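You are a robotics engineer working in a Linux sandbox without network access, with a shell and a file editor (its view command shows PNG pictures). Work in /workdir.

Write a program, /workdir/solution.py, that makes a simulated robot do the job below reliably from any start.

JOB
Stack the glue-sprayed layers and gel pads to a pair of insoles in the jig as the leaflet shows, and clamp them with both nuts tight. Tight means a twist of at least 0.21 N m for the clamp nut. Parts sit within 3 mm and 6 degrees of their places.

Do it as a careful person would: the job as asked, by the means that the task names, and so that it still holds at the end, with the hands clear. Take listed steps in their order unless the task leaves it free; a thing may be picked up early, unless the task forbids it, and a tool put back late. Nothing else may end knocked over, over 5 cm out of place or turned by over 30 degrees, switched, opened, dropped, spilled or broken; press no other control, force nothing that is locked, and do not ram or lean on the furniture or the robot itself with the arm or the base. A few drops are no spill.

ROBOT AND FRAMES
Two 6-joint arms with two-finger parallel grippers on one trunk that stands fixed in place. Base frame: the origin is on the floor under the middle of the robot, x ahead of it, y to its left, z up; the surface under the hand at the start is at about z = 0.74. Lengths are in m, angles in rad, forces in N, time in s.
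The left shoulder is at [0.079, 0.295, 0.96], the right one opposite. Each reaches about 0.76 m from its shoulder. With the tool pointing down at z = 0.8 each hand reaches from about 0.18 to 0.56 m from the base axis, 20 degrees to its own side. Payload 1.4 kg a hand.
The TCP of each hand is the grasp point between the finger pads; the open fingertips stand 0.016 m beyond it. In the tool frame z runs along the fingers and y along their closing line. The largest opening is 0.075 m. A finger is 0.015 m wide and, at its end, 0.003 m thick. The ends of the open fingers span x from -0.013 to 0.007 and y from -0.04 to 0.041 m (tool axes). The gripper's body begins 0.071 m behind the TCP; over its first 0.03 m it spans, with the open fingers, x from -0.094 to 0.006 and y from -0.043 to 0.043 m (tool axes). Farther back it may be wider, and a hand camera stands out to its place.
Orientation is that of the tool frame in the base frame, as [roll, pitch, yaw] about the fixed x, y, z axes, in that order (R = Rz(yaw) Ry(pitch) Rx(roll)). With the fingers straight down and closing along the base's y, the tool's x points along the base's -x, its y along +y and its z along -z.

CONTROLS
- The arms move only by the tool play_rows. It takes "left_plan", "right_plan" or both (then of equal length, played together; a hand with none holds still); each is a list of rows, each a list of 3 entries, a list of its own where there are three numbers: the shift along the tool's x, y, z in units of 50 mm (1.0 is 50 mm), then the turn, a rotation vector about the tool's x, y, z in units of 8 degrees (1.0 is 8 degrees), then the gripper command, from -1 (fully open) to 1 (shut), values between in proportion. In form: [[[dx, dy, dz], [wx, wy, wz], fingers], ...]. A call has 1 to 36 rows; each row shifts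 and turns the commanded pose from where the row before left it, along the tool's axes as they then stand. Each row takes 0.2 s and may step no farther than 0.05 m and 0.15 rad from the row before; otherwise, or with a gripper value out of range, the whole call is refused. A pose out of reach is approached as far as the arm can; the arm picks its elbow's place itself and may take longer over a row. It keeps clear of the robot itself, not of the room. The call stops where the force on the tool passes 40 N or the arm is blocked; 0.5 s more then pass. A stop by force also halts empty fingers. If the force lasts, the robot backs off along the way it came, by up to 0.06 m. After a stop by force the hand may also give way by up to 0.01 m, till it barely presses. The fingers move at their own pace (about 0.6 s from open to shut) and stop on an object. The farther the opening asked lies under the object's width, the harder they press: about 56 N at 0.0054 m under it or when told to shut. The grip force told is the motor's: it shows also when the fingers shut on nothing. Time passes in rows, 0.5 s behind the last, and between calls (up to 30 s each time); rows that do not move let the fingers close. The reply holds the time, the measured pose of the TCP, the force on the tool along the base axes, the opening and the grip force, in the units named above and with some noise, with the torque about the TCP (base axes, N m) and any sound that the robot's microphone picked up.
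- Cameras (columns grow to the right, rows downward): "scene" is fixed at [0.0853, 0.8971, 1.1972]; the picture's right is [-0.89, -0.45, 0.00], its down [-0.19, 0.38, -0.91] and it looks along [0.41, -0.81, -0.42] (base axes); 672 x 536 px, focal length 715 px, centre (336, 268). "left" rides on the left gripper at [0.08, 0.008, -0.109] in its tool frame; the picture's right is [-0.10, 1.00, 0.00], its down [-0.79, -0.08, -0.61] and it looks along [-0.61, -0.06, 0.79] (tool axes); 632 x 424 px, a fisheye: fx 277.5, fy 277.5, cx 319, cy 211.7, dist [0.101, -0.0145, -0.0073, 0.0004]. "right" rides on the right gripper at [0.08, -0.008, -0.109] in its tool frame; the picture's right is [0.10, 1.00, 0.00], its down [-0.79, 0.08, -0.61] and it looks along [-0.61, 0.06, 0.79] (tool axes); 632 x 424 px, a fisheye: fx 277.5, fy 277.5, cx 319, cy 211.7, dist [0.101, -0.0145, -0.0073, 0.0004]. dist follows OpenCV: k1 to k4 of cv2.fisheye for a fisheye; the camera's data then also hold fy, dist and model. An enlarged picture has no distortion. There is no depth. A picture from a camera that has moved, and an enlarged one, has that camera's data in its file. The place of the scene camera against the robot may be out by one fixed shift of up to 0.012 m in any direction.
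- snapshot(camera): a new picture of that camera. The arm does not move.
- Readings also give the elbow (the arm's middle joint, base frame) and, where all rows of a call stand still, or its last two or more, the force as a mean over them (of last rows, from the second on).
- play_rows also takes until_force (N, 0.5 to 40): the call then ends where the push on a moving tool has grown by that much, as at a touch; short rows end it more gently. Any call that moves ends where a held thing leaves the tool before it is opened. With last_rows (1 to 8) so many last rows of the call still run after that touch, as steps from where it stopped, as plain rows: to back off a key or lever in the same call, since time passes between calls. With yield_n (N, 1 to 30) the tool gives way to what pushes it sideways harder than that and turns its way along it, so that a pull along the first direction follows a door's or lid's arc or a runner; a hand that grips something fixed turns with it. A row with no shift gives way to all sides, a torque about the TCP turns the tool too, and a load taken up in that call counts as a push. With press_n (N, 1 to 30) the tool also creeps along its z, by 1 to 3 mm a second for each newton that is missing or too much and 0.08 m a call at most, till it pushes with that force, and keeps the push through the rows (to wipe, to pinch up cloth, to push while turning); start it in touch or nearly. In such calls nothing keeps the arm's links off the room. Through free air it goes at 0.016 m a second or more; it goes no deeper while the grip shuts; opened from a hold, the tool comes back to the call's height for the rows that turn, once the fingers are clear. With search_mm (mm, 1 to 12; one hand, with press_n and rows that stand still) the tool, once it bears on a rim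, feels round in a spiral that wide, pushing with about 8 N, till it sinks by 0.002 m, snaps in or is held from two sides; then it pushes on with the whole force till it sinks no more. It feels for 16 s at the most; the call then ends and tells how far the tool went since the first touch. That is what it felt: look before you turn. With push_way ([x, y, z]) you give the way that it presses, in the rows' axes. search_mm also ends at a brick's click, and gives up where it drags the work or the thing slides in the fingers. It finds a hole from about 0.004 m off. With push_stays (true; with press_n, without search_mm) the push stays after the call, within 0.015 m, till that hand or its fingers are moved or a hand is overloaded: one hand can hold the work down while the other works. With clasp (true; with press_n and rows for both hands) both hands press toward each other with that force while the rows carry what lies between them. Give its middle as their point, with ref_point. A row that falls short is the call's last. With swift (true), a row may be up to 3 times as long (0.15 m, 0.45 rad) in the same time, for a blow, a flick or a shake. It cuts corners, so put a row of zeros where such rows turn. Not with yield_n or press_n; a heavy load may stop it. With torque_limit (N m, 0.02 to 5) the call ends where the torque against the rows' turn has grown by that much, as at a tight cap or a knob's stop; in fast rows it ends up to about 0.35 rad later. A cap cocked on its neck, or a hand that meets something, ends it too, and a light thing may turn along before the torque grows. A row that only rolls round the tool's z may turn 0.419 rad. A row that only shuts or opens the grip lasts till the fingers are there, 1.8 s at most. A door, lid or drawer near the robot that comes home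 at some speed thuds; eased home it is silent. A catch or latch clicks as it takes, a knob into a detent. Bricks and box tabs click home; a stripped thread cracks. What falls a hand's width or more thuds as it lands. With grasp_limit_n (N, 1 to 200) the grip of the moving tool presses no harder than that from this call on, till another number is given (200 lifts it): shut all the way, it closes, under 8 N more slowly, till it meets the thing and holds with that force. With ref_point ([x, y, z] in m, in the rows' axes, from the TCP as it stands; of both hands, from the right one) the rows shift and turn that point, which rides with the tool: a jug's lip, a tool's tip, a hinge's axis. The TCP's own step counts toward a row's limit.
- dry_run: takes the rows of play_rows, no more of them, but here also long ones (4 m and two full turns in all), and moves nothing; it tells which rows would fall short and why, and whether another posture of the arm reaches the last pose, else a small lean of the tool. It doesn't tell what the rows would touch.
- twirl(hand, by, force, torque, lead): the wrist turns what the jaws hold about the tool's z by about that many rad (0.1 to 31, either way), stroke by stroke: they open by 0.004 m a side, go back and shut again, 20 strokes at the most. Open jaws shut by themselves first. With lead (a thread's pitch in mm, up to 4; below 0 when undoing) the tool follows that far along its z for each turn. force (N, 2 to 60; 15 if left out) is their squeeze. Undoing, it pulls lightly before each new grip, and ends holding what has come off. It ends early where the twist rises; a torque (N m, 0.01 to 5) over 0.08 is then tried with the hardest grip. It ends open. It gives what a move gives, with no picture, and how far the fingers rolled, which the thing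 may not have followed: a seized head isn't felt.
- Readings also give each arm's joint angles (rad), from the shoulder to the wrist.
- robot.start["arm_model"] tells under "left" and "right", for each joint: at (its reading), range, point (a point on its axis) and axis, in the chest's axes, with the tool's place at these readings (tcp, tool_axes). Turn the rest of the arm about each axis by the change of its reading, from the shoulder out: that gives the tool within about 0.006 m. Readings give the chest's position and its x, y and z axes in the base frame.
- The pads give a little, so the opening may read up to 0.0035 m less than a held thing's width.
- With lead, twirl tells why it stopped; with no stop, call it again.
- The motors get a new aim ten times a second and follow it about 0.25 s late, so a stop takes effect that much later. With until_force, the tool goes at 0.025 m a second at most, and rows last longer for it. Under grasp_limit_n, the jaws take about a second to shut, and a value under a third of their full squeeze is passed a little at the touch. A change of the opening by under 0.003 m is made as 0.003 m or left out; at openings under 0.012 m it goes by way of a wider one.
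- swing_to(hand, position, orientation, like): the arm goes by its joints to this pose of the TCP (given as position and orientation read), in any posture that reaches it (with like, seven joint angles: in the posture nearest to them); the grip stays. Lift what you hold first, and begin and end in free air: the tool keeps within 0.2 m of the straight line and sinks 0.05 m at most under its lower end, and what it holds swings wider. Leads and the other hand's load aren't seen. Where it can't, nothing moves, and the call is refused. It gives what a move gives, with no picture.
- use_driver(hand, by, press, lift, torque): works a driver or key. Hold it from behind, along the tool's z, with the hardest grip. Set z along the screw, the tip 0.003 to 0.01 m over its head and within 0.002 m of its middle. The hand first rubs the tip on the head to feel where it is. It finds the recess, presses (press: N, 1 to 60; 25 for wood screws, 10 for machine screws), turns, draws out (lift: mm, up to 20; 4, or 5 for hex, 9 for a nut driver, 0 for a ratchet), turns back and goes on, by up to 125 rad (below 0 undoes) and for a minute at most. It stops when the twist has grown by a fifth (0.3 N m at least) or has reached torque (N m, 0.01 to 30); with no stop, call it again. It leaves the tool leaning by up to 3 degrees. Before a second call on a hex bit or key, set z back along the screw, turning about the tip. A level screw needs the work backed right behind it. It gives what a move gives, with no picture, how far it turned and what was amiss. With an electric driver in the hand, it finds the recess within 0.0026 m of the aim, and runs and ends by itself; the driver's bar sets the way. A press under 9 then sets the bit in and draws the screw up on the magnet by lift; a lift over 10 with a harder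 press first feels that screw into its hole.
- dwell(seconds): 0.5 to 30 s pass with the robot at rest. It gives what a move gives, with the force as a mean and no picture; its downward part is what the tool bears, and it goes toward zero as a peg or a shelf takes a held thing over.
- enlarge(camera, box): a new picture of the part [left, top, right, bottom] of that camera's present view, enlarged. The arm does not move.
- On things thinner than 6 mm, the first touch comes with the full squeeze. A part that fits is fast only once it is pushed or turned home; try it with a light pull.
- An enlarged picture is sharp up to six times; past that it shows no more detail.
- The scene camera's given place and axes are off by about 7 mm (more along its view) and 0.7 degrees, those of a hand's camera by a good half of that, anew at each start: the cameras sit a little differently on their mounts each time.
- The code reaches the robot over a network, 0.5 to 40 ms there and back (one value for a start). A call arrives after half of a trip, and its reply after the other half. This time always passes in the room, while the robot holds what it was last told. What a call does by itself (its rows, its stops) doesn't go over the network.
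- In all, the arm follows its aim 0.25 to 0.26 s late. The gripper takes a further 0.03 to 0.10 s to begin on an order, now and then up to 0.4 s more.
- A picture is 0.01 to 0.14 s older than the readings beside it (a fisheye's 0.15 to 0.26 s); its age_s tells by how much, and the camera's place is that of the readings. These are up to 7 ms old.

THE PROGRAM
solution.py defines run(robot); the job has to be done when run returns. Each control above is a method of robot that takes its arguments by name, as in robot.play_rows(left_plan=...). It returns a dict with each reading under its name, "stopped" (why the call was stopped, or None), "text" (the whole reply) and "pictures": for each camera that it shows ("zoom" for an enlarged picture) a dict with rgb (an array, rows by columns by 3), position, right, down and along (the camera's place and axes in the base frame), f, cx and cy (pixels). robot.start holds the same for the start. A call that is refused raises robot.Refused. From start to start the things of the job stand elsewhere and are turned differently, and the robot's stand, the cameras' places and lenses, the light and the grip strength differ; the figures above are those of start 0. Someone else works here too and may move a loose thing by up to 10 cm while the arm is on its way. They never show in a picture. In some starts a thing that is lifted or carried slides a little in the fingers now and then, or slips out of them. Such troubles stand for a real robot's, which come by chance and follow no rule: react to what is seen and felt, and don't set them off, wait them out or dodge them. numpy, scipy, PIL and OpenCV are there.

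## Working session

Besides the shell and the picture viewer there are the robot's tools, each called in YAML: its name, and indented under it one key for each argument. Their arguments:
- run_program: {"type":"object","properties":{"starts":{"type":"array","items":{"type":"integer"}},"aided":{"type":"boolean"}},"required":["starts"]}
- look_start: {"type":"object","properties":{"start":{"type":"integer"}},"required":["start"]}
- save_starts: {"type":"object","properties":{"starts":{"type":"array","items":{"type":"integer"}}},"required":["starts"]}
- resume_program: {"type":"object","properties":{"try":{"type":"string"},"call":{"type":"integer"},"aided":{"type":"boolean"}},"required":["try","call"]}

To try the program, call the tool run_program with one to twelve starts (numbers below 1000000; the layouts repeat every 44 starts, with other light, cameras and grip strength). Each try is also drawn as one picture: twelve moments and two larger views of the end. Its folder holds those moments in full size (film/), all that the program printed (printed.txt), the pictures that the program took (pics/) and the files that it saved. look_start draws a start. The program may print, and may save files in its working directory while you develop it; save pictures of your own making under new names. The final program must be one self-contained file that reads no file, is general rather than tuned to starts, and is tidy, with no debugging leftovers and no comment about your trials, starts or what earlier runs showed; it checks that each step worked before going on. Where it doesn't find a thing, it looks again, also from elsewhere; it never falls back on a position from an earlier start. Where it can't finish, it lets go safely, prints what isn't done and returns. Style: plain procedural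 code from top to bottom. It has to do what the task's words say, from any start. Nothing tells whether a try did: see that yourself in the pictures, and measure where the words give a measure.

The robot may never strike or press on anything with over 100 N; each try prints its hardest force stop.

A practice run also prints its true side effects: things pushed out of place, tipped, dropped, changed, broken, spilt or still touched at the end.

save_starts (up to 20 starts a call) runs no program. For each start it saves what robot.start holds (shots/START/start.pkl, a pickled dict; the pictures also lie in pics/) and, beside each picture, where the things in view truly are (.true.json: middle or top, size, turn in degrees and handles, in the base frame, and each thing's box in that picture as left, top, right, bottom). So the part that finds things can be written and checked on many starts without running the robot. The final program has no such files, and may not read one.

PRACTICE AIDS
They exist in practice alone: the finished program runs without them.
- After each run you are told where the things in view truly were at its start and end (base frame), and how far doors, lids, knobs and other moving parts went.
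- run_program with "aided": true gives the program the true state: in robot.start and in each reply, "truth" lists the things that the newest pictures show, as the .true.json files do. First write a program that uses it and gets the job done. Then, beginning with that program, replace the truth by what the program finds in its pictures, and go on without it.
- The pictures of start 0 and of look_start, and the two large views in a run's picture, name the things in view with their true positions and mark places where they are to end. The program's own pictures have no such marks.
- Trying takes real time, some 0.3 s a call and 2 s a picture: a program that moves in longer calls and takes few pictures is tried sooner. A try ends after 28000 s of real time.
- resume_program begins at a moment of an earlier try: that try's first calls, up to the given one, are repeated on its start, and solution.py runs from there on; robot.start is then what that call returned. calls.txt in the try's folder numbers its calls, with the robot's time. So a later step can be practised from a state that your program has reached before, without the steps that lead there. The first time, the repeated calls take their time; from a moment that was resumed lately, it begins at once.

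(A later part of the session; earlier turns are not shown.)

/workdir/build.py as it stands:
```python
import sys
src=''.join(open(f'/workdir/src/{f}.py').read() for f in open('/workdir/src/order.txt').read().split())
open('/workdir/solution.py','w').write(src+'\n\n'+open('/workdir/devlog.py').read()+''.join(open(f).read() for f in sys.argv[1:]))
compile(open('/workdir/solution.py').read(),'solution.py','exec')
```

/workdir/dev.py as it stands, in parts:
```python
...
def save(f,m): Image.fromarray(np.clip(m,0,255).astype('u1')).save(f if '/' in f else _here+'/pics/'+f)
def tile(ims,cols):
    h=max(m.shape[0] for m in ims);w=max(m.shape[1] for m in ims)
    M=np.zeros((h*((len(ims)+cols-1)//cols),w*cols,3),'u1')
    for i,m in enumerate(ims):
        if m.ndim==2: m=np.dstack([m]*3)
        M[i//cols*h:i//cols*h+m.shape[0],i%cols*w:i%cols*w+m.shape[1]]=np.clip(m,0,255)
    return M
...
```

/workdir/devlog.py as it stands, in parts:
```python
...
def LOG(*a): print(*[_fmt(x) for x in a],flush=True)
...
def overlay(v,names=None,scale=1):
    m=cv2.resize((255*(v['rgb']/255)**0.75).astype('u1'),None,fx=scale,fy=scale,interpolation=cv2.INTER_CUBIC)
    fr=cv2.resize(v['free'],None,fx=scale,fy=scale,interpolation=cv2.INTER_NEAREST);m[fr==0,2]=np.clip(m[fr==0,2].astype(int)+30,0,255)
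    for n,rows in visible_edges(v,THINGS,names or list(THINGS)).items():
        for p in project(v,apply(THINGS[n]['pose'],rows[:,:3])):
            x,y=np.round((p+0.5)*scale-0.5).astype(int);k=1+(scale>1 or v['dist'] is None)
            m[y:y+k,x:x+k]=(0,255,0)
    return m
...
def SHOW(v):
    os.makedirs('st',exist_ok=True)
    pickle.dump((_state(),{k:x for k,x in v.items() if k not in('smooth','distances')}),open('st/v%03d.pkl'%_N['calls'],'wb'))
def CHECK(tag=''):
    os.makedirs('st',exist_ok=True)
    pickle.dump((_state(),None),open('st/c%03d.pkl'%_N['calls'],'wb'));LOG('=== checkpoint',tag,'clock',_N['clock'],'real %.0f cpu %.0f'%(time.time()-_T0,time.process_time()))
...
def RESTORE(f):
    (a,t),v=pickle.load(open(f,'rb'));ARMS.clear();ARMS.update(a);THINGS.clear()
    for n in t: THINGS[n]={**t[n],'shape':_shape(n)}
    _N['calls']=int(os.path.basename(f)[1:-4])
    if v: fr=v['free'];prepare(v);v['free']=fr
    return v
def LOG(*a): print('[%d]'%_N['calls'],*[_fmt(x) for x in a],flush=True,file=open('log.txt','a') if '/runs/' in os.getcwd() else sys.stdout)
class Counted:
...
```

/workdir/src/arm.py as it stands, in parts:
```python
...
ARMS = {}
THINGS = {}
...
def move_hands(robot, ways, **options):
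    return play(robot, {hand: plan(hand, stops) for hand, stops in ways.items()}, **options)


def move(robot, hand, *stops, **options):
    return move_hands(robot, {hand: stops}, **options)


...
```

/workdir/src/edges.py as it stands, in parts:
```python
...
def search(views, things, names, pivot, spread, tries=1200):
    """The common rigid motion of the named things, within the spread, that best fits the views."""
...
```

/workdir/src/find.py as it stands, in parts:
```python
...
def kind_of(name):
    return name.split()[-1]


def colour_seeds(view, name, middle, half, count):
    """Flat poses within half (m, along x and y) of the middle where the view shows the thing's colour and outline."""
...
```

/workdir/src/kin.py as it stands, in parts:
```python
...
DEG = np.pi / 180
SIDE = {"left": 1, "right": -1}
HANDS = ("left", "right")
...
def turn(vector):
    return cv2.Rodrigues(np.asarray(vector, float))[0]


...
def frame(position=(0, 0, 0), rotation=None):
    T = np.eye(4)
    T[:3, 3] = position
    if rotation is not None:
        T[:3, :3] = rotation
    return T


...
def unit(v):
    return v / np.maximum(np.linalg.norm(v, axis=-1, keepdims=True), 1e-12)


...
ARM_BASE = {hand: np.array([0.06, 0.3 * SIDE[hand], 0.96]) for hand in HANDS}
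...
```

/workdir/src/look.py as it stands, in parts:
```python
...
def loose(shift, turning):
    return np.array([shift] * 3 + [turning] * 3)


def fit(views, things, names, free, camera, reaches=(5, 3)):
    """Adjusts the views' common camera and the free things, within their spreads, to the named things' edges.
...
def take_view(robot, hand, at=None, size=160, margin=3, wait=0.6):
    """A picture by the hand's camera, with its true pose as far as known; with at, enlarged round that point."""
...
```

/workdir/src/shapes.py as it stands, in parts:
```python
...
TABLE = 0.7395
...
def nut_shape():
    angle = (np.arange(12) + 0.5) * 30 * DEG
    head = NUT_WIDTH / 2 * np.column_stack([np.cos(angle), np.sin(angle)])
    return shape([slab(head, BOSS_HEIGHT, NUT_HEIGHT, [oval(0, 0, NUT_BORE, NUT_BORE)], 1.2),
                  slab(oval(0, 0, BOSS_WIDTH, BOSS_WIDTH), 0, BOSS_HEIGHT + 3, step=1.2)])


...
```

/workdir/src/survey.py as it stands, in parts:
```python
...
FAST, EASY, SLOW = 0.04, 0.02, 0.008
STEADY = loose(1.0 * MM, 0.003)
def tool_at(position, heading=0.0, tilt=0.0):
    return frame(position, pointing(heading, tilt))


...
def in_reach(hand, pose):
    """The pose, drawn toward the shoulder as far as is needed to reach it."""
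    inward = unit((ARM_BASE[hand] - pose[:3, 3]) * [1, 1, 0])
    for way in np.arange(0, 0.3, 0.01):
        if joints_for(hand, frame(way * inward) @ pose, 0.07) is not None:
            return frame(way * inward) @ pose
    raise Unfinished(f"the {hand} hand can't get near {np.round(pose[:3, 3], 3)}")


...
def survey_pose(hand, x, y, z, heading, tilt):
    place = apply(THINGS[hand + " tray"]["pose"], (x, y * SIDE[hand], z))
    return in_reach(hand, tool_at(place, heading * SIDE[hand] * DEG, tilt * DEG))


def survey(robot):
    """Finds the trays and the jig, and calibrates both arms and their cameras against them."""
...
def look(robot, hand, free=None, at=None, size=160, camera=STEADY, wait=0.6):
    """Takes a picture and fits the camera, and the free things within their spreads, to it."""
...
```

View /workdir/pics/a.png

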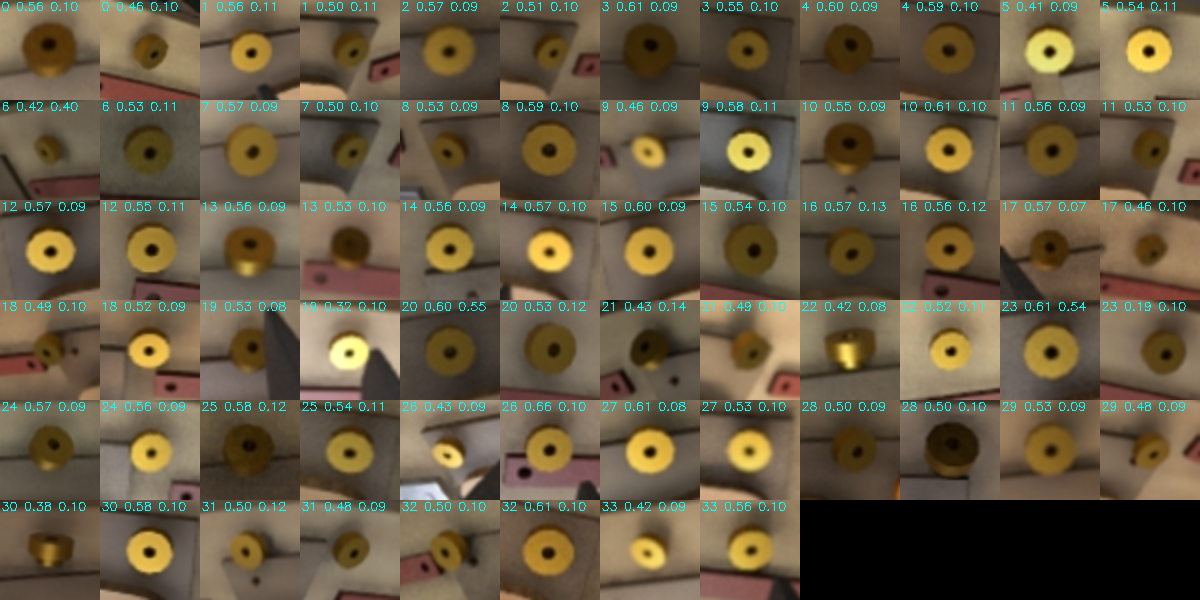

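```bash
cd /workdir && python - <<'E'
s=open('src/survey.py').read()
s=s.replace('''    """The pose, drawn toward the shoulder as far as is needed to reach it."""
    inward = unit((ARM_BASE[hand] - pose[:3, 3]) * [1, 1, 0])
    for way in np.arange(0, 0.3, 0.01):''','''    """The pose, drawn toward the middle of the arm's range as far as is needed to reach it."""
    inward = (ARM_BASE[hand] - pose[:3, 3]) * [1, 1, 0]
    inward = unit(inward) * np.sign(np.linalg.norm(inward) - 0.33)
    for way in np.arange(0, 0.3, 0.01):''')
open('src/survey.py','w').write(s)
E
cat > exp/r.py <<'E'
def run(robot):
    robot=Counted(robot);survey(robot);CHECK('survey')
    for h in HANDS:
        ARMS[h]['opening']=0.075
    move_hands(robot,{h:[(survey_pose(h,-0.2,-0.08,0.12,-20,0),FAST)] for h in HANDS})
    for h in HANDS:
        v=look(robot,h,camera=loose(.002,.008))
        THINGS['nut']={'shape':nut_shape()}
        sd=colour_seeds(v,'nut',THINGS['jig']['pose'][:2,3]+[-0.2,0.15*SIDE[h]],(0.07,0.17),2);del THINGS['nut']
        p=sd[0][1][:3,3]+[0,0,.012];LOG('seed',h,sd[0][0],p*1000)
        for a in (-35,35):
            move(robot,h,(in_reach(h,tool_at(p+[0,0,0.075],(a-15*SIDE[h])*DEG,0)),FAST))
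            look(robot,h,camera=loose(.002,.008),wait=0.4)
            v=take_view(robot,h,p,110,wait=0);v['seed']=p;SHOW(v)
        move(robot,h,(survey_pose(h,-0.15,-0.02,0.12,0,10),FAST))
    CHECK('end')
E
python build.py exp/r.py
```

```text
(no output)
```

run_program:
  starts: [0,3,10,17,21,22,26,28]

```text
start 0: the program ran to its end; ended at 66 s after 40 calls; force stops 0; side effects: none; picture: runs/020_start0/film.png
truly, at the start (base frame, m): lay-up jig middle [0.545, 0.06, 0.772], turned -90.0 degrees; left-foot fibre board middle [0.565, 0.264, 0.758], turned -88.0 degrees; left-foot cut-out foam layer middle [0.561, 0.364, 0.759], turned -88.0 degrees; left-foot top cover middle [0.557, 0.464, 0.758], turned -88.0 degrees; left-foot press block middle [0.401, 0.302, 0.756], turned 2.0 degrees; heel gel pad middle [0.428, 0.478, 0.758], turned -88.0 degrees; arch gel pad middle [0.36, 0.485, 0.758], turned -88.0 degrees; ball gel pad middle [0.357, 0.435, 0.758], turned -88.0 degrees; toe gel pad middle [0.427, 0.43, 0.758], turned -88.0 degrees; right-foot fibre board middle [0.571, -0.141, 0.758], turned -90.0 degrees; right-foot cut-out foam layer middle [0.571, -0.241, 0.759], turned -90.0 degrees; right-foot top cover middle [0.571, -0.341, 0.758], turned -90.0 degrees; right-foot press block middle [0.391, -0.177, 0.756], turned -170.0 degrees; heel gel pad middle [0.443, -0.36, 0.758], turned -90.0 degrees; arch gel pad middle [0.375, -0.37, 0.758], turned -90.0 degrees; ball gel pad middle [0.37, -0.32, 0.758], turned -90.0 degrees
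truly, at the end (base frame, m): lay-up jig middle [0.545, 0.06, 0.772], turned -90.0 degrees; left-foot fibre board middle [0.565, 0.264, 0.758], turned -88.0 degrees; left-foot cut-out foam layer middle [0.561, 0.364, 0.759], turned -88.0 degrees; left-foot top cover middle [0.557, 0.464, 0.758], turned -88.0 degrees; left-foot press block middle [0.401, 0.302, 0.756], turned 2.0 degrees; heel gel pad middle [0.428, 0.478, 0.758], turned -88.0 degrees; arch gel pad middle [0.36, 0.485, 0.758], turned -88.0 degrees; ball gel pad middle [0.357, 0.435, 0.758], turned -88.0 degrees; toe gel pad middle [0.427, 0.43, 0.758], turned -88.0 degrees; right-foot fibre board middle [0.571, -0.141, 0.758], turned -90.0 degrees; right-foot cut-out foam layer middle [0.571, -0.241, 0.759], turned -90.0 degrees; right-foot top cover middle [0.571, -0.341, 0.758], turned -90.0 degrees; right-foot press block middle [0.391, -0.177, 0.756], turned -170.0 degrees; heel gel pad middle [0.443, -0.36, 0.758], turned -90.0 degrees; arch gel pad middle [0.375, -0.37, 0.758], turned -90.0 degrees; ball gel pad middle [0.37, -0.32, 0.758], turned -90.0 degrees

start 3: the program ran to its end; ended at 68 s after 40 calls; force stops 0; side effects: none; picture: runs/020_start3/film.png
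truly, at the start (base frame, m): lay-up jig middle [0.545, 0.06, 0.772], turned -90.0 degrees; left-foot fibre board middle [0.593, 0.264, 0.758], turned -89.0 degrees; left-foot cut-out foam layer middle [0.59, 0.364, 0.759], turned -89.0 degrees; left-foot top cover middle [0.588, 0.464, 0.758], turned -89.0 degrees; left-foot press block middle [0.429, 0.304, 0.756], turned 1.0 degrees; heel gel pad middle [0.459, 0.479, 0.758], turned -89.0 degrees; arch gel pad middle [0.39, 0.488, 0.758], turned -89.0 degrees; ball gel pad middle [0.387, 0.438, 0.758], turned -89.0 degrees; toe gel pad middle [0.457, 0.432, 0.758], turned -89.0 degrees; right-foot fibre board middle [0.571, -0.141, 0.758], turned -90.0 degrees; right-foot cut-out foam layer middle [0.571, -0.241, 0.759], turned -90.0 degrees; right-foot top cover middle [0.571, -0.341, 0.758], turned -90.0 degrees; right-foot press block middle [0.409, -0.185, 0.756], turned -180.0 degrees; heel gel pad middle [0.443, -0.36, 0.758], turned -90.0 degrees; arch gel pad middle [0.375, -0.37, 0.758], turned -90.0 degrees; ball gel pad middle [0.37, -0.32, 0.758], turned -90.0 degrees
truly, at the end (base frame, m): lay-up jig middle [0.545, 0.06, 0.772], turned -90.0 degrees; left-foot fibre board middle [0.593, 0.264, 0.758], turned -89.0 degrees; left-foot cut-out foam layer middle [0.59, 0.364, 0.759], turned -89.0 degrees; left-foot top cover middle [0.588, 0.464, 0.758], turned -89.0 degrees; left-foot press block middle [0.429, 0.304, 0.756], turned 1.0 degrees; heel gel pad middle [0.459, 0.479, 0.758], turned -89.0 degrees; arch gel pad middle [0.39, 0.488, 0.758], turned -89.0 degrees; ball gel pad middle [0.387, 0.438, 0.758], turned -89.0 degrees; toe gel pad middle [0.457, 0.432, 0.758], turned -89.0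 degrees; right-foot fibre board middle [0.571, -0.141, 0.758], turned -90.0 degrees; right-foot cut-out foam layer middle [0.571, -0.241, 0.759], turned -90.0 degrees; right-foot top cover middle [0.571, -0.341, 0.758], turned -90.0 degrees; right-foot press block middle [0.409, -0.185, 0.756], turned -180.0 degrees; heel gel pad middle [0.443, -0.36, 0.758], turned -90.0 degrees; arch gel pad middle [0.375, -0.37, 0.758], turned -90.0 degrees; ball gel pad middle [0.37, -0.32, 0.758], turned -90.0 degrees

start 10: the program ran to its end; ended at 65 s after 40 calls; force stops 0; side effects: none; picture: runs/020_start10/film.png
truly, at the start (base frame, m): lay-up jig middle [0.545, 0.01, 0.772], turned -90.0 degrees; left-foot fibre board middle [0.572, 0.211, 0.758], turned -90.0 degrees; left-foot cut-out foam layer middle [0.571, 0.311, 0.759], turned -90.0 degrees; left-foot top cover middle [0.57, 0.411, 0.758], turned -90.0 degrees; left-foot press block middle [0.409, 0.254, 0.756], turned 0.0 degrees; heel gel pad middle [0.442, 0.429, 0.758], turned -90.0 degrees; arch gel pad middle [0.374, 0.439, 0.758], turned -90.0 degrees; ball gel pad middle [0.369, 0.389, 0.758], turned -90.0 degrees; toe gel pad middle [0.439, 0.382, 0.758], turned -90.0 degrees; right-foot fibre board middle [0.571, -0.191, 0.758], turned -90.0 degrees; right-foot cut-out foam layer middle [0.571, -0.291, 0.759], turned -90.0 degrees; right-foot top cover middle [0.571, -0.391, 0.758], turned -90.0 degrees; right-foot press block middle [0.409, -0.236, 0.756], turned 180.0 degrees; heel gel pad middle [0.443, -0.41, 0.758], turned -90.0 degrees; arch gel pad middle [0.375, -0.42, 0.758], turned -90.0 degrees; ball gel pad middle [0.37, -0.37, 0.758], turned -90.0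 degrees
truly, at the end (base frame, m): lay-up jig middle [0.545, 0.01, 0.772], turned -90.0 degrees; left-foot fibre board middle [0.572, 0.211, 0.758], turned -90.0 degrees; left-foot cut-out foam layer middle [0.571, 0.311, 0.759], turned -90.0 degrees; left-foot top cover middle [0.57, 0.411, 0.758], turned -90.0 degrees; left-foot press block middle [0.409, 0.254, 0.756], turned 0.0 degrees; heel gel pad middle [0.442, 0.429, 0.758], turned -90.0 degrees; arch gel pad middle [0.374, 0.439, 0.758], turned -90.0 degrees; ball gel pad middle [0.369, 0.389, 0.758], turned -90.0 degrees; toe gel pad middle [0.439, 0.382, 0.758], turned -90.0 degrees; right-foot fibre board middle [0.571, -0.191, 0.758], turned -90.0 degrees; right-foot cut-out foam layer middle [0.571, -0.291, 0.759], turned -90.0 degrees; right-foot top cover middle [0.571, -0.391, 0.758], turned -90.0 degrees; right-foot press block middle [0.409, -0.236, 0.756], turned 180.0 degrees; heel gel pad middle [0.443, -0.41, 0.758], turned -90.0 degrees; arch gel pad middle [0.375, -0.42, 0.758], turned -90.0 degrees; ball gel pad middle [0.37, -0.37, 0.758], turned -90.0 degrees

start 17: the program ran to its end; ended at 67 s after 40 calls; force stops 0; side effects: none; picture: runs/020_start17/film.png
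truly, at the start (base frame, m): lay-up jig middle [0.645, -0.04, 0.772], turned -90.0 degrees; left-foot fibre board middle [0.69, 0.173, 0.758], turned -87.0 degrees; left-foot cut-out foam layer middle [0.686, 0.273, 0.759], turned -87.0 degrees; left-foot top cover middle [0.681, 0.373, 0.758], turned -87.0 degrees; left-foot press block middle [0.526, 0.21, 0.756], turned 3.0 degrees; heel gel pad middle [0.552, 0.386, 0.758], turned -87.0 degrees; arch gel pad middle [0.484, 0.393, 0.758], turned -87.0 degrees; ball gel pad middle [0.481, 0.343, 0.758], turned -87.0 degrees; toe gel pad middle [0.551, 0.339, 0.758], turned -87.0 degrees; right-foot fibre board middle [0.671, -0.241, 0.758], turned -90.0 degrees; right-foot cut-out foam layer middle [0.671, -0.341, 0.759], turned -90.0 degrees; right-foot top cover middle [0.671, -0.441, 0.758], turned -90.0 degrees; right-foot press block middle [0.509, -0.286, 0.756], turned 180.0 degrees; heel gel pad middle [0.543, -0.46, 0.758], turned -90.0 degrees; arch gel pad middle [0.475, -0.47, 0.758], turned -90.0 degrees; ball gel pad middle [0.47, -0.42, 0.758], turned -90.0 degrees
truly, at the end (base frame, m): lay-up jig middle [0.645, -0.04, 0.772], turned -90.0 degrees; left-foot fibre board middle [0.69, 0.173, 0.758], turned -87.0 degrees; left-foot cut-out foam layer middle [0.686, 0.273, 0.759], turned -87.0 degrees; left-foot top cover middle [0.681, 0.373, 0.758], turned -87.0 degrees; left-foot press block middle [0.526, 0.21, 0.756], turned 3.0 degrees; heel gel pad middle [0.552, 0.386, 0.758], turned -87.0 degrees; arch gel pad middle [0.484, 0.393, 0.758], turned -87.0 degrees; ball gel pad middle [0.481, 0.343, 0.758], turned -87.0 degrees; toe gel pad middle [0.551, 0.339, 0.758], turned -87.0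 degrees; right-foot fibre board middle [0.671, -0.241, 0.758], turned -90.0 degrees; right-foot cut-out foam layer middle [0.671, -0.341, 0.759], turned -90.0 degrees; right-foot top cover middle [0.671, -0.441, 0.758], turned -90.0 degrees; right-foot press block middle [0.509, -0.286, 0.756], turned 180.0 degrees; heel gel pad middle [0.543, -0.46, 0.758], turned -90.0 degrees; arch gel pad middle [0.475, -0.47, 0.758], turned -90.0 degrees; ball gel pad middle [0.47, -0.42, 0.758], turned -90.0 degrees

start 21: the program ran to its end; ended at 68 s after 40 calls; force stops 0; side effects: none; picture: runs/020_start21/film.png
truly, at the start (base frame, m): lay-up jig middle [0.545, 0.06, 0.772], turned -90.0 degrees; left-foot fibre board middle [0.572, 0.261, 0.758], turned -90.0 degrees; left-foot cut-out foam layer middle [0.572, 0.361, 0.759], turned -90.0 degrees; left-foot top cover middle [0.572, 0.461, 0.758], turned -90.0 degrees; left-foot press block middle [0.409, 0.305, 0.756], turned 0.0 degrees; heel gel pad middle [0.443, 0.48, 0.758], turned -90.0 degrees; arch gel pad middle [0.375, 0.49, 0.758], turned -90.0 degrees; ball gel pad middle [0.37, 0.44, 0.758], turned -90.0 degrees; toe gel pad middle [0.44, 0.433, 0.758], turned -90.0 degrees; right-foot fibre board middle [0.571, -0.141, 0.758], turned -90.0 degrees; right-foot cut-out foam layer middle [0.571, -0.241, 0.759], turned -90.0 degrees; right-foot top cover middle [0.571, -0.341, 0.758], turned -90.0 degrees; right-foot press block middle [0.409, -0.186, 0.756], turned 180.0 degrees; heel gel pad middle [0.443, -0.36, 0.758], turned -90.0 degrees; arch gel pad middle [0.375, -0.37, 0.758], turned -90.0 degrees; ball gel pad middle [0.37, -0.32, 0.758], turned -90.0 degrees
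truly, at the end (base frame, m): lay-up jig middle [0.545, 0.06, 0.772], turned -90.0 degrees; left-foot fibre board middle [0.572, 0.261, 0.758], turned -90.0 degrees; left-foot cut-out foam layer middle [0.572, 0.361, 0.759], turned -90.0 degrees; left-foot top cover middle [0.572, 0.461, 0.758], turned -90.0 degrees; left-foot press block middle [0.409, 0.305, 0.756], turned 0.0 degrees; heel gel pad middle [0.443, 0.48, 0.758], turned -90.0 degrees; arch gel pad middle [0.375, 0.49, 0.758], turned -90.0 degrees; ball gel pad middle [0.37, 0.44, 0.758], turned -90.0 degrees; toe gel pad middle [0.44, 0.433, 0.758], turned -90.0 degrees; right-foot fibre board middle [0.571, -0.141, 0.758], turned -90.0 degrees; right-foot cut-out foam layer middle [0.571, -0.241, 0.759], turned -90.0 degrees; right-foot top cover middle [0.571, -0.341, 0.758], turned -90.0 degrees; right-foot press block middle [0.409, -0.186, 0.756], turned 180.0 degrees; heel gel pad middle [0.443, -0.36, 0.758], turned -90.0 degrees; arch gel pad middle [0.375, -0.37, 0.758], turned -90.0 degrees; ball gel pad middle [0.37, -0.32, 0.758], turned -90.0 degrees

start 22: the program ran to its end; ended at 65 s after 40 calls; force stops 0; side effects: none; picture: runs/020_start22/film.png
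truly, at the start (base frame, m): lay-up jig middle [0.595, 0.01, 0.772], turned -90.0 degrees; left-foot fibre board middle [0.627, 0.209, 0.758], turned -91.0 degrees; left-foot cut-out foam layer middle [0.629, 0.309, 0.759], turned -91.0 degrees; left-foot top cover middle [0.63, 0.409, 0.758], turned -91.0 degrees; left-foot press block middle [0.465, 0.256, 0.756], turned -1.0 degrees; heel gel pad middle [0.502, 0.43, 0.758], turned -91.0 degrees; arch gel pad middle [0.434, 0.441, 0.758], turned -91.0 degrees; ball gel pad middle [0.429, 0.391, 0.758], turned -91.0 degrees; toe gel pad middle [0.498, 0.383, 0.758], turned -91.0 degrees; right-foot fibre board middle [0.617, -0.212, 0.758], turned -95.0 degrees; right-foot cut-out foam layer middle [0.609, -0.312, 0.759], turned -95.0 degrees; right-foot top cover middle [0.601, -0.412, 0.758], turned -95.0 degrees; right-foot press block middle [0.452, -0.244, 0.756], turned 175.0 degrees; heel gel pad middle [0.472, -0.42, 0.758], turned -95.0 degrees; arch gel pad middle [0.403, -0.425, 0.758], turned -95.0 degrees; ball gel pad middle [0.402, -0.375, 0.758], turned -95.0 degrees
truly, at the end (base frame, m): lay-up jig middle [0.595, 0.01, 0.772], turned -90.0 degrees; left-foot fibre board middle [0.627, 0.209, 0.758], turned -91.0 degrees; left-foot cut-out foam layer middle [0.629, 0.309, 0.759], turned -91.0 degrees; left-foot top cover middle [0.63, 0.409, 0.758], turned -91.0 degrees; left-foot press block middle [0.465, 0.256, 0.756], turned -1.0 degrees; heel gel pad middle [0.502, 0.43, 0.758], turned -91.0 degrees; arch gel pad middle [0.434, 0.441, 0.758], turned -91.0 degrees; ball gel pad middle [0.429, 0.391, 0.758], turned -91.0 degrees; toe gel pad middle [0.498, 0.383, 0.758], turned -91.0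 degrees; right-foot fibre board middle [0.617, -0.212, 0.758], turned -95.0 degrees; right-foot cut-out foam layer middle [0.609, -0.312, 0.759], turned -95.0 degrees; right-foot top cover middle [0.601, -0.412, 0.758], turned -95.0 degrees; right-foot press block middle [0.452, -0.244, 0.756], turned 175.0 degrees; heel gel pad middle [0.472, -0.42, 0.758], turned -95.0 degrees; arch gel pad middle [0.403, -0.425, 0.758], turned -95.0 degrees; ball gel pad middle [0.402, -0.375, 0.758], turned -95.0 degrees

start 26: the program ran to its end; ended at 66 s after 40 calls; force stops 0; side effects: none; picture: runs/020_start26/film.png
truly, at the start (base frame, m): lay-up jig middle [0.645, -0.04, 0.772], turned -90.0 degrees; left-foot fibre board middle [0.697, 0.169, 0.758], turned -86.0 degrees; left-foot cut-out foam layer middle [0.691, 0.269, 0.759], turned -86.0 degrees; left-foot top cover middle [0.685, 0.369, 0.758], turned -86.0 degrees; left-foot press block middle [0.532, 0.203, 0.756], turned 4.0 degrees; heel gel pad middle [0.555, 0.379, 0.758], turned -86.0 degrees; arch gel pad middle [0.487, 0.385, 0.758], turned -86.0 degrees; ball gel pad middle [0.485, 0.335, 0.758], turned -86.0 degrees; toe gel pad middle [0.555, 0.332, 0.758], turned -86.0 degrees; right-foot fibre board middle [0.671, -0.241, 0.758], turned -90.0 degrees; right-foot cut-out foam layer middle [0.671, -0.341, 0.759], turned -90.0 degrees; right-foot top cover middle [0.671, -0.441, 0.758], turned -90.0 degrees; right-foot press block middle [0.509, -0.286, 0.756], turned 180.0 degrees; heel gel pad middle [0.543, -0.46, 0.758], turned -90.0 degrees; arch gel pad middle [0.475, -0.47, 0.758], turned -90.0 degrees; ball gel pad middle [0.47, -0.42, 0.758], turned -90.0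 degrees
truly, at the end (base frame, m): lay-up jig middle [0.645, -0.04, 0.772], turned -90.0 degrees; left-foot fibre board middle [0.697, 0.169, 0.758], turned -86.0 degrees; left-foot cut-out foam layer middle [0.691, 0.269, 0.759], turned -86.0 degrees; left-foot top cover middle [0.685, 0.369, 0.758], turned -86.0 degrees; left-foot press block middle [0.532, 0.203, 0.756], turned 4.0 degrees; heel gel pad middle [0.555, 0.379, 0.758], turned -86.0 degrees; arch gel pad middle [0.487, 0.385, 0.758], turned -86.0 degrees; ball gel pad middle [0.485, 0.335, 0.758], turned -86.0 degrees; toe gel pad middle [0.555, 0.332, 0.758], turned -86.0 degrees; right-foot fibre board middle [0.671, -0.241, 0.758], turned -90.0 degrees; right-foot cut-out foam layer middle [0.671, -0.341, 0.759], turned -90.0 degrees; right-foot top cover middle [0.671, -0.441, 0.758], turned -90.0 degrees; right-foot press block middle [0.509, -0.286, 0.756], turned 180.0 degrees; heel gel pad middle [0.543, -0.46, 0.758], turned -90.0 degrees; arch gel pad middle [0.475, -0.47, 0.758], turned -90.0 degrees; ball gel pad middle [0.47, -0.42, 0.758], turned -90.0 degrees

start 28: the program ran to its end; ended at 66 s after 40 calls; force stops 0; side effects: none; picture: runs/020_start28/film.png
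truly, at the start (base frame, m): lay-up jig middle [0.545, 0.06, 0.772], turned -90.0 degrees; left-foot fibre board middle [0.575, 0.263, 0.758], turned -88.0 degrees; left-foot cut-out foam layer middle [0.572, 0.363, 0.759], turned -88.0 degrees; left-foot top cover middle [0.569, 0.462, 0.758], turned -88.0 degrees; left-foot press block middle [0.411, 0.302, 0.756], turned 2.0 degrees; heel gel pad middle [0.44, 0.477, 0.758], turned -88.0 degrees; arch gel pad middle [0.371, 0.485, 0.758], turned -88.0 degrees; ball gel pad middle [0.368, 0.435, 0.758], turned -88.0 degrees; toe gel pad middle [0.438, 0.43, 0.758], turned -88.0 degrees; right-foot fibre board middle [0.571, -0.141, 0.758], turned -90.0 degrees; right-foot cut-out foam layer middle [0.571, -0.241, 0.759], turned -90.0 degrees; right-foot top cover middle [0.571, -0.341, 0.758], turned -90.0 degrees; right-foot press block middle [0.409, -0.185, 0.756], turned 180.0 degrees; heel gel pad middle [0.443, -0.36, 0.758], turned -90.0 degrees; arch gel pad middle [0.375, -0.37, 0.758], turned -90.0 degrees; ball gel pad middle [0.37, -0.32, 0.758], turned -90.0 degrees
truly, at the end (base frame, m): lay-up jig middle [0.545, 0.06, 0.772], turned -90.0 degrees; left-foot fibre board middle [0.575, 0.263, 0.758], turned -88.0 degrees; left-foot cut-out foam layer middle [0.572, 0.363, 0.759], turned -88.0 degrees; left-foot top cover middle [0.569, 0.462, 0.758], turned -88.0 degrees; left-foot press block middle [0.411, 0.302, 0.756], turned 2.0 degrees; heel gel pad middle [0.44, 0.477, 0.758], turned -88.0 degrees; arch gel pad middle [0.371, 0.485, 0.758], turned -88.0 degrees; ball gel pad middle [0.368, 0.435, 0.758], turned -88.0 degrees; toe gel pad middle [0.438, 0.43, 0.758], turned -88.0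 degrees; right-foot fibre board middle [0.571, -0.141, 0.758], turned -90.0 degrees; right-foot cut-out foam layer middle [0.571, -0.241, 0.759], turned -90.0 degrees; right-foot top cover middle [0.571, -0.341, 0.758], turned -90.0 degrees; right-foot press block middle [0.409, -0.185, 0.756], turned 180.0 degrees; heel gel pad middle [0.443, -0.36, 0.758], turned -90.0 degrees; arch gel pad middle [0.375, -0.37, 0.758], turned -90.0 degrees; ball gel pad middle [0.37, -0.32, 0.758], turned -90.0 degrees
```

```bash
cd /workdir && export OMP_NUM_THREADS=1 OPENBLAS_NUM_THREADS=1 && cat > /tmp/o6.py <<'E'
import sys;sys.path.insert(0,'/workdir')
from dev import *
ims=[]
for r in sorted(glob.glob('runs/020_*')):
    for f in sorted(glob.glob(r+'/st/v*.pkl')):
        v=pickle.load(open(f,'rb'))[1]
        if 'seed' in v:
            m=cv2.resize((255*(v['rgb']/255)**0.75).astype('u1'),(180,180),interpolation=cv2.INTER_AREA);cv2.putText(m,r[14:]+' '+f[-7:-4],(1,10),0,0.4,(0,255,255),1);ims.append(m)
print(v['rgb'].shape)
save('a.png',tile(ims,8))
E
python /tmp/o6.py; grep -h 'look' runs/020_start*/log.txt | cut -c1-70 | sed 's/  */ /g' | head -24
```

```text
(632, 632, 3)
[25] look left [-0.14 0.17 1.15 1.17 4.13 0.43] Ltray:137/0.87 Lb
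[27] look left [ 0.25 0.32 0.66 -2.54 -0.93 0.49] Lblock:219/0.77 L
[30] look left [ 0.28 -0.06 -0.46 6.03 2.15 3.22] Lblock:143/0.79 L
[33] look right [-0.9 -0.1 0.13 -3.73 1.57 1.32] Rtray:160/0.87 R
[35] look right [-0.06 -2.94 1.64 -2.91 3.04 11.08] Rblock:118/0.31 
[38] look right [-0.32 -1.15 0.73 -1.06 0.11 -2.09] Rblock:145/0.08 
[25] look left [0.14 0.37 0.46 1.89 3.2 0.61] Ltray:164/0.88 Lboard:1
[27] look left [ 0.27 -0.13 0.75 0.16 2.27 0.4 ] Lblock:205/0.89
[30] look left [ 0.19 0.48 -0.2 -1.76 1.39 0.64] Lblock:141/0.89 L
[33] look right [-0.24 -0.55 0.43 -1.08 2.13 0.84] Rtray:150/0.93 R
[35] look right [-0.18 -0.44 0.89 4.6 5.68 2.21] Rboard:187/0.97 
[38] look right [-0.06 -0.64 0.27 0. -5.43 -0.69] Rboard:238/0.98 
[25] look left [-0.45 0.48 0.31 0.56 2.3 -0.81] Ltray:148/0.92 Lb
[27] look left [-0.63 0.45 0.7 3.17 -0.74 2.07] Lblock:235/0.91 L
[30] look left [ 0.24 -0.77 0.41 -3.89 1.55 -1.8 ] Lblock:219/0.87 L
[33] look right [-0.03 -0.31 0.87 -0.13 4.73 -1.05] Rtray:168/0.90 R
[35] look right [-1.06 -1.41 1.11 -0.75 -0.09 1.01] Rblock:125/0.92 
[38] look right [ 0.63 -1.01 1.33 2.24 6.07 -0.63] Rblock:164/0.75 
[25] look left [-0.51 0.5 0.63 1.43 2.85 0.92] Ltray:157/0.92 Lb
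[27] look left [0.22 0.57 0.03 1.21 0.47 2.37] Lblock:211/0.75
[30] look left [ 0.8 -0.77 0.31 -3.01 3.74 -1.7 ] Lblock:141/0.84 L
[33] look right [-0.43 -0.17 1.03 -0.18 2.56 0.2 ] Rtray:155/0.88 R
[35] look right [ 0.74 -1.35 1.02 7.21 6.64 2.85] Rboard:208/1.00 
[38] look right [-0.44 0.43 -0.86 -2.09 -6.6 -1.86] Rboard:170/1.00 
```

View /workdir/pics/a.png

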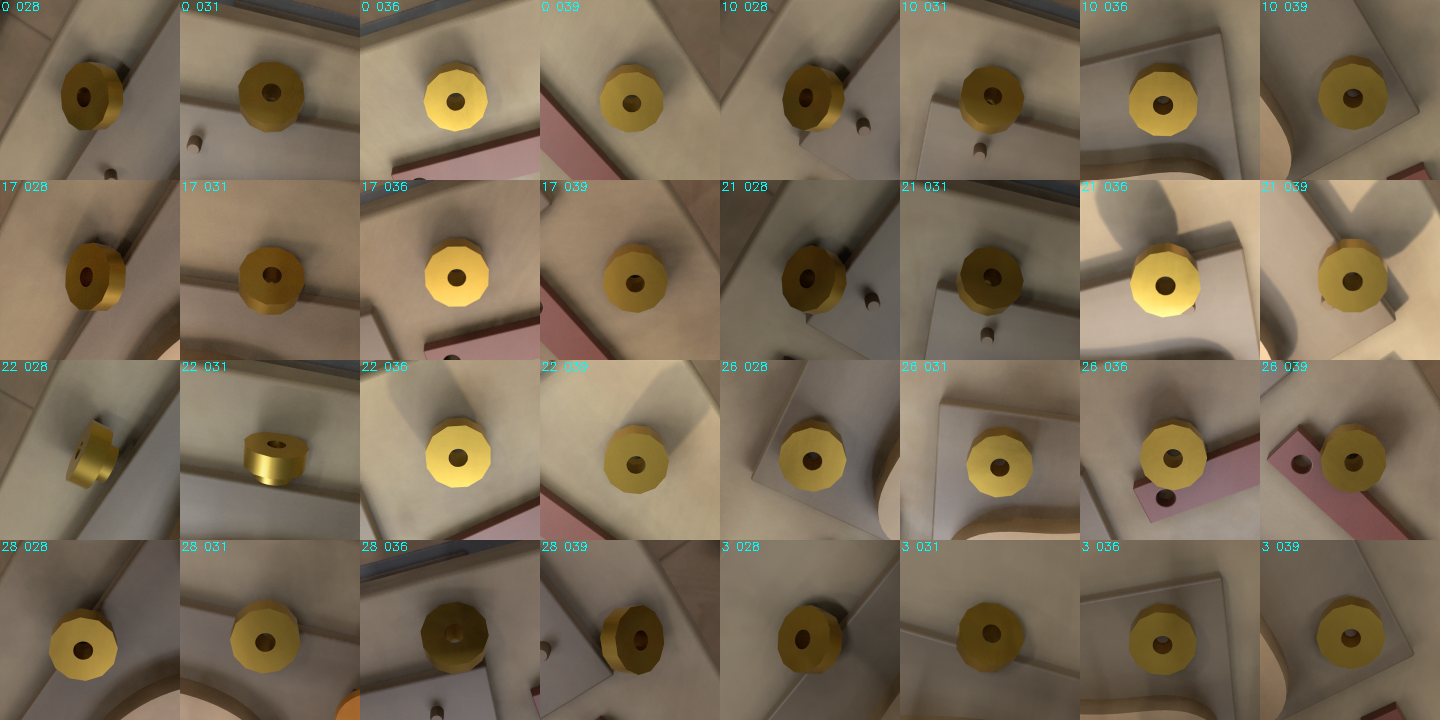

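```bash
cd /workdir && export OMP_NUM_THREADS=1 OPENBLAS_NUM_THREADS=1 && cat >> src/find.py <<'E'


def best_match(views, name, guesses, spread, tries):
    """Sets the thing to the pose, near one of the guesses, that fits the views best; returns how well it fits."""
    thing, results = THINGS[name], []
    middle = frame((0, 0, thing["shape"]["slabs"][0]["z"][1] * 0.7))
    others = {other: THINGS[other] for other in THINGS if kind_of(other) == "nut" or other == name}
    for share, keep in ((1, 4), (0.4, 2), (0.15, 1)):
        results = []
        for thing["pose"] in guesses:
            motion, score = search(views, others, [name], thing["pose"] @ middle, np.multiply(spread, share), tries)
            results.append((score, motion @ thing["pose"]))
        results.sort(key=lambda result: -result[0])
        guesses = [pose for _, pose in results[:keep]]
    thing["pose"] = guesses[0]
    return results[0][0]


def nut_guesses(middle):
    """A nut with the middle of its head at that place, upright or tipped to any side."""
    turns = [(0, 0), (0, 180)] + [(way, tip) for tip in (45, 90, 130) for way in range(0, 360, 45)]
    return [frame(middle, turn((0, 0, way * DEG)) @ turn((0, tip * DEG, 0))) @ frame((0, 0, -HEAD_MIDDLE))
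            for way, tip in turns]
E
sed -i 's/^THICK = /HEAD_MIDDLE = (NUT_HEIGHT + BOSS_HEIGHT) \/ 2 * MM\nTHICK = /' src/shapes.py
cat > /tmp/o7.py <<'E'
import sys;sys.path.insert(0,'/workdir')
from dev import *
ims=[]
for r in sorted(glob.glob('runs/020_*'))[int(sys.argv[1])::2]:
    for pair in ((28,31),(36,39)):
        vs=[RESTORE(f'{r}/st/v{k:03d}.pkl') for k in pair]
        THINGS['nut']={'shape':nut_shape(),'on':None};t=time.time()
        sc=best_match(vs,'nut',nut_guesses(vs[0]['seed']+[0,0,.003]),[.007,.007,.007,.4,.4,.27],600)
        seen=fit(vs,THINGS,['nut'],{'nut':loose(.002,.1)},STEADY/100,(8,5,3,3))[0]['nut']
        T=THINGS['nut']['pose'];print(r[14:],'%.2f'%sc,seen[0],'%.2f'%seen[1],(T[:3,3]-[0,0,TABLE])*1000,'tilt %.0f way %.0f'%(np.arccos(T[2,2])/DEG,np.arctan2(T[1,2],T[0,2])/DEG),'%.1fs'%(time.time()-t))
        ims+=[cv2.resize(overlay(v,['nut'])[150:510,136:496],(180,180),interpolation=cv2.INTER_AREA) for v in vs]
np.save('/tmp/ims%s.npy'%sys.argv[1],np.array(ims))
E
python /tmp/o7.py 0 & python /tmp/o7.py 1; wait; python -c "
from dev import *
save('a.png',tile(list(np.load('/tmp/ims0.npy'))+list(np.load('/tmp/ims1.npy')),8))"
```

```text
10 0.83 272 0.86 [338.724 178.875   8.252] tilt 50 way 178 4.4s
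10 0.77 272 0.73 [ 350.517 -158.387    9.413] tilt 1 way 44 4.3s
21 0.87 272 0.99 [341.531 224.009   7.052] tilt 49 way 173 4.4s
21 0.85 268 0.93 [ 349.6   -115.026    9.766] tilt 0 way -70 3.8s
26 0.92 272 1.00 [496.729 129.131   9.149] tilt 0 way 116 4.7s
26 0.89 266 0.99 [ 463.869 -132.622    1.635] tilt 6 way -169 4.4s
3 0.90 273 0.98 [356.659 323.632   7.322] tilt 48 way 177 4.1s
3 0.75 272 0.71 [ 326.114 -100.618    9.128] tilt 1 way -10 4.3s
0 0.64 278 0.60 [324.055 255.093   6.264] tilt 49 way -172 4.2s
0 0.56 272 0.47 [329.973 -13.927  -0.403] tilt 3 way -162 4.4s
17 0.92 286 0.95 [448.55  279.399   8.355] tilt 56 way -172 4.5s
17 0.84 272 0.91 [ 444.14  -124.154    0.385] tilt 0 way 144 4.5s
22 0.76 330 0.94 [386.963 267.361  14.627] tilt 90 way -172 4.3s
22 0.91 272 0.98 [415.914 -85.825   0.768] tilt 0 way -135 4.4s
28 0.91 267 1.00 [345.421 381.366   9.263] tilt 0 way -179 3.9s
28 0.66 273 0.66 [327.895 -85.682   6.791] tilt 49 way 170 4.2s
```

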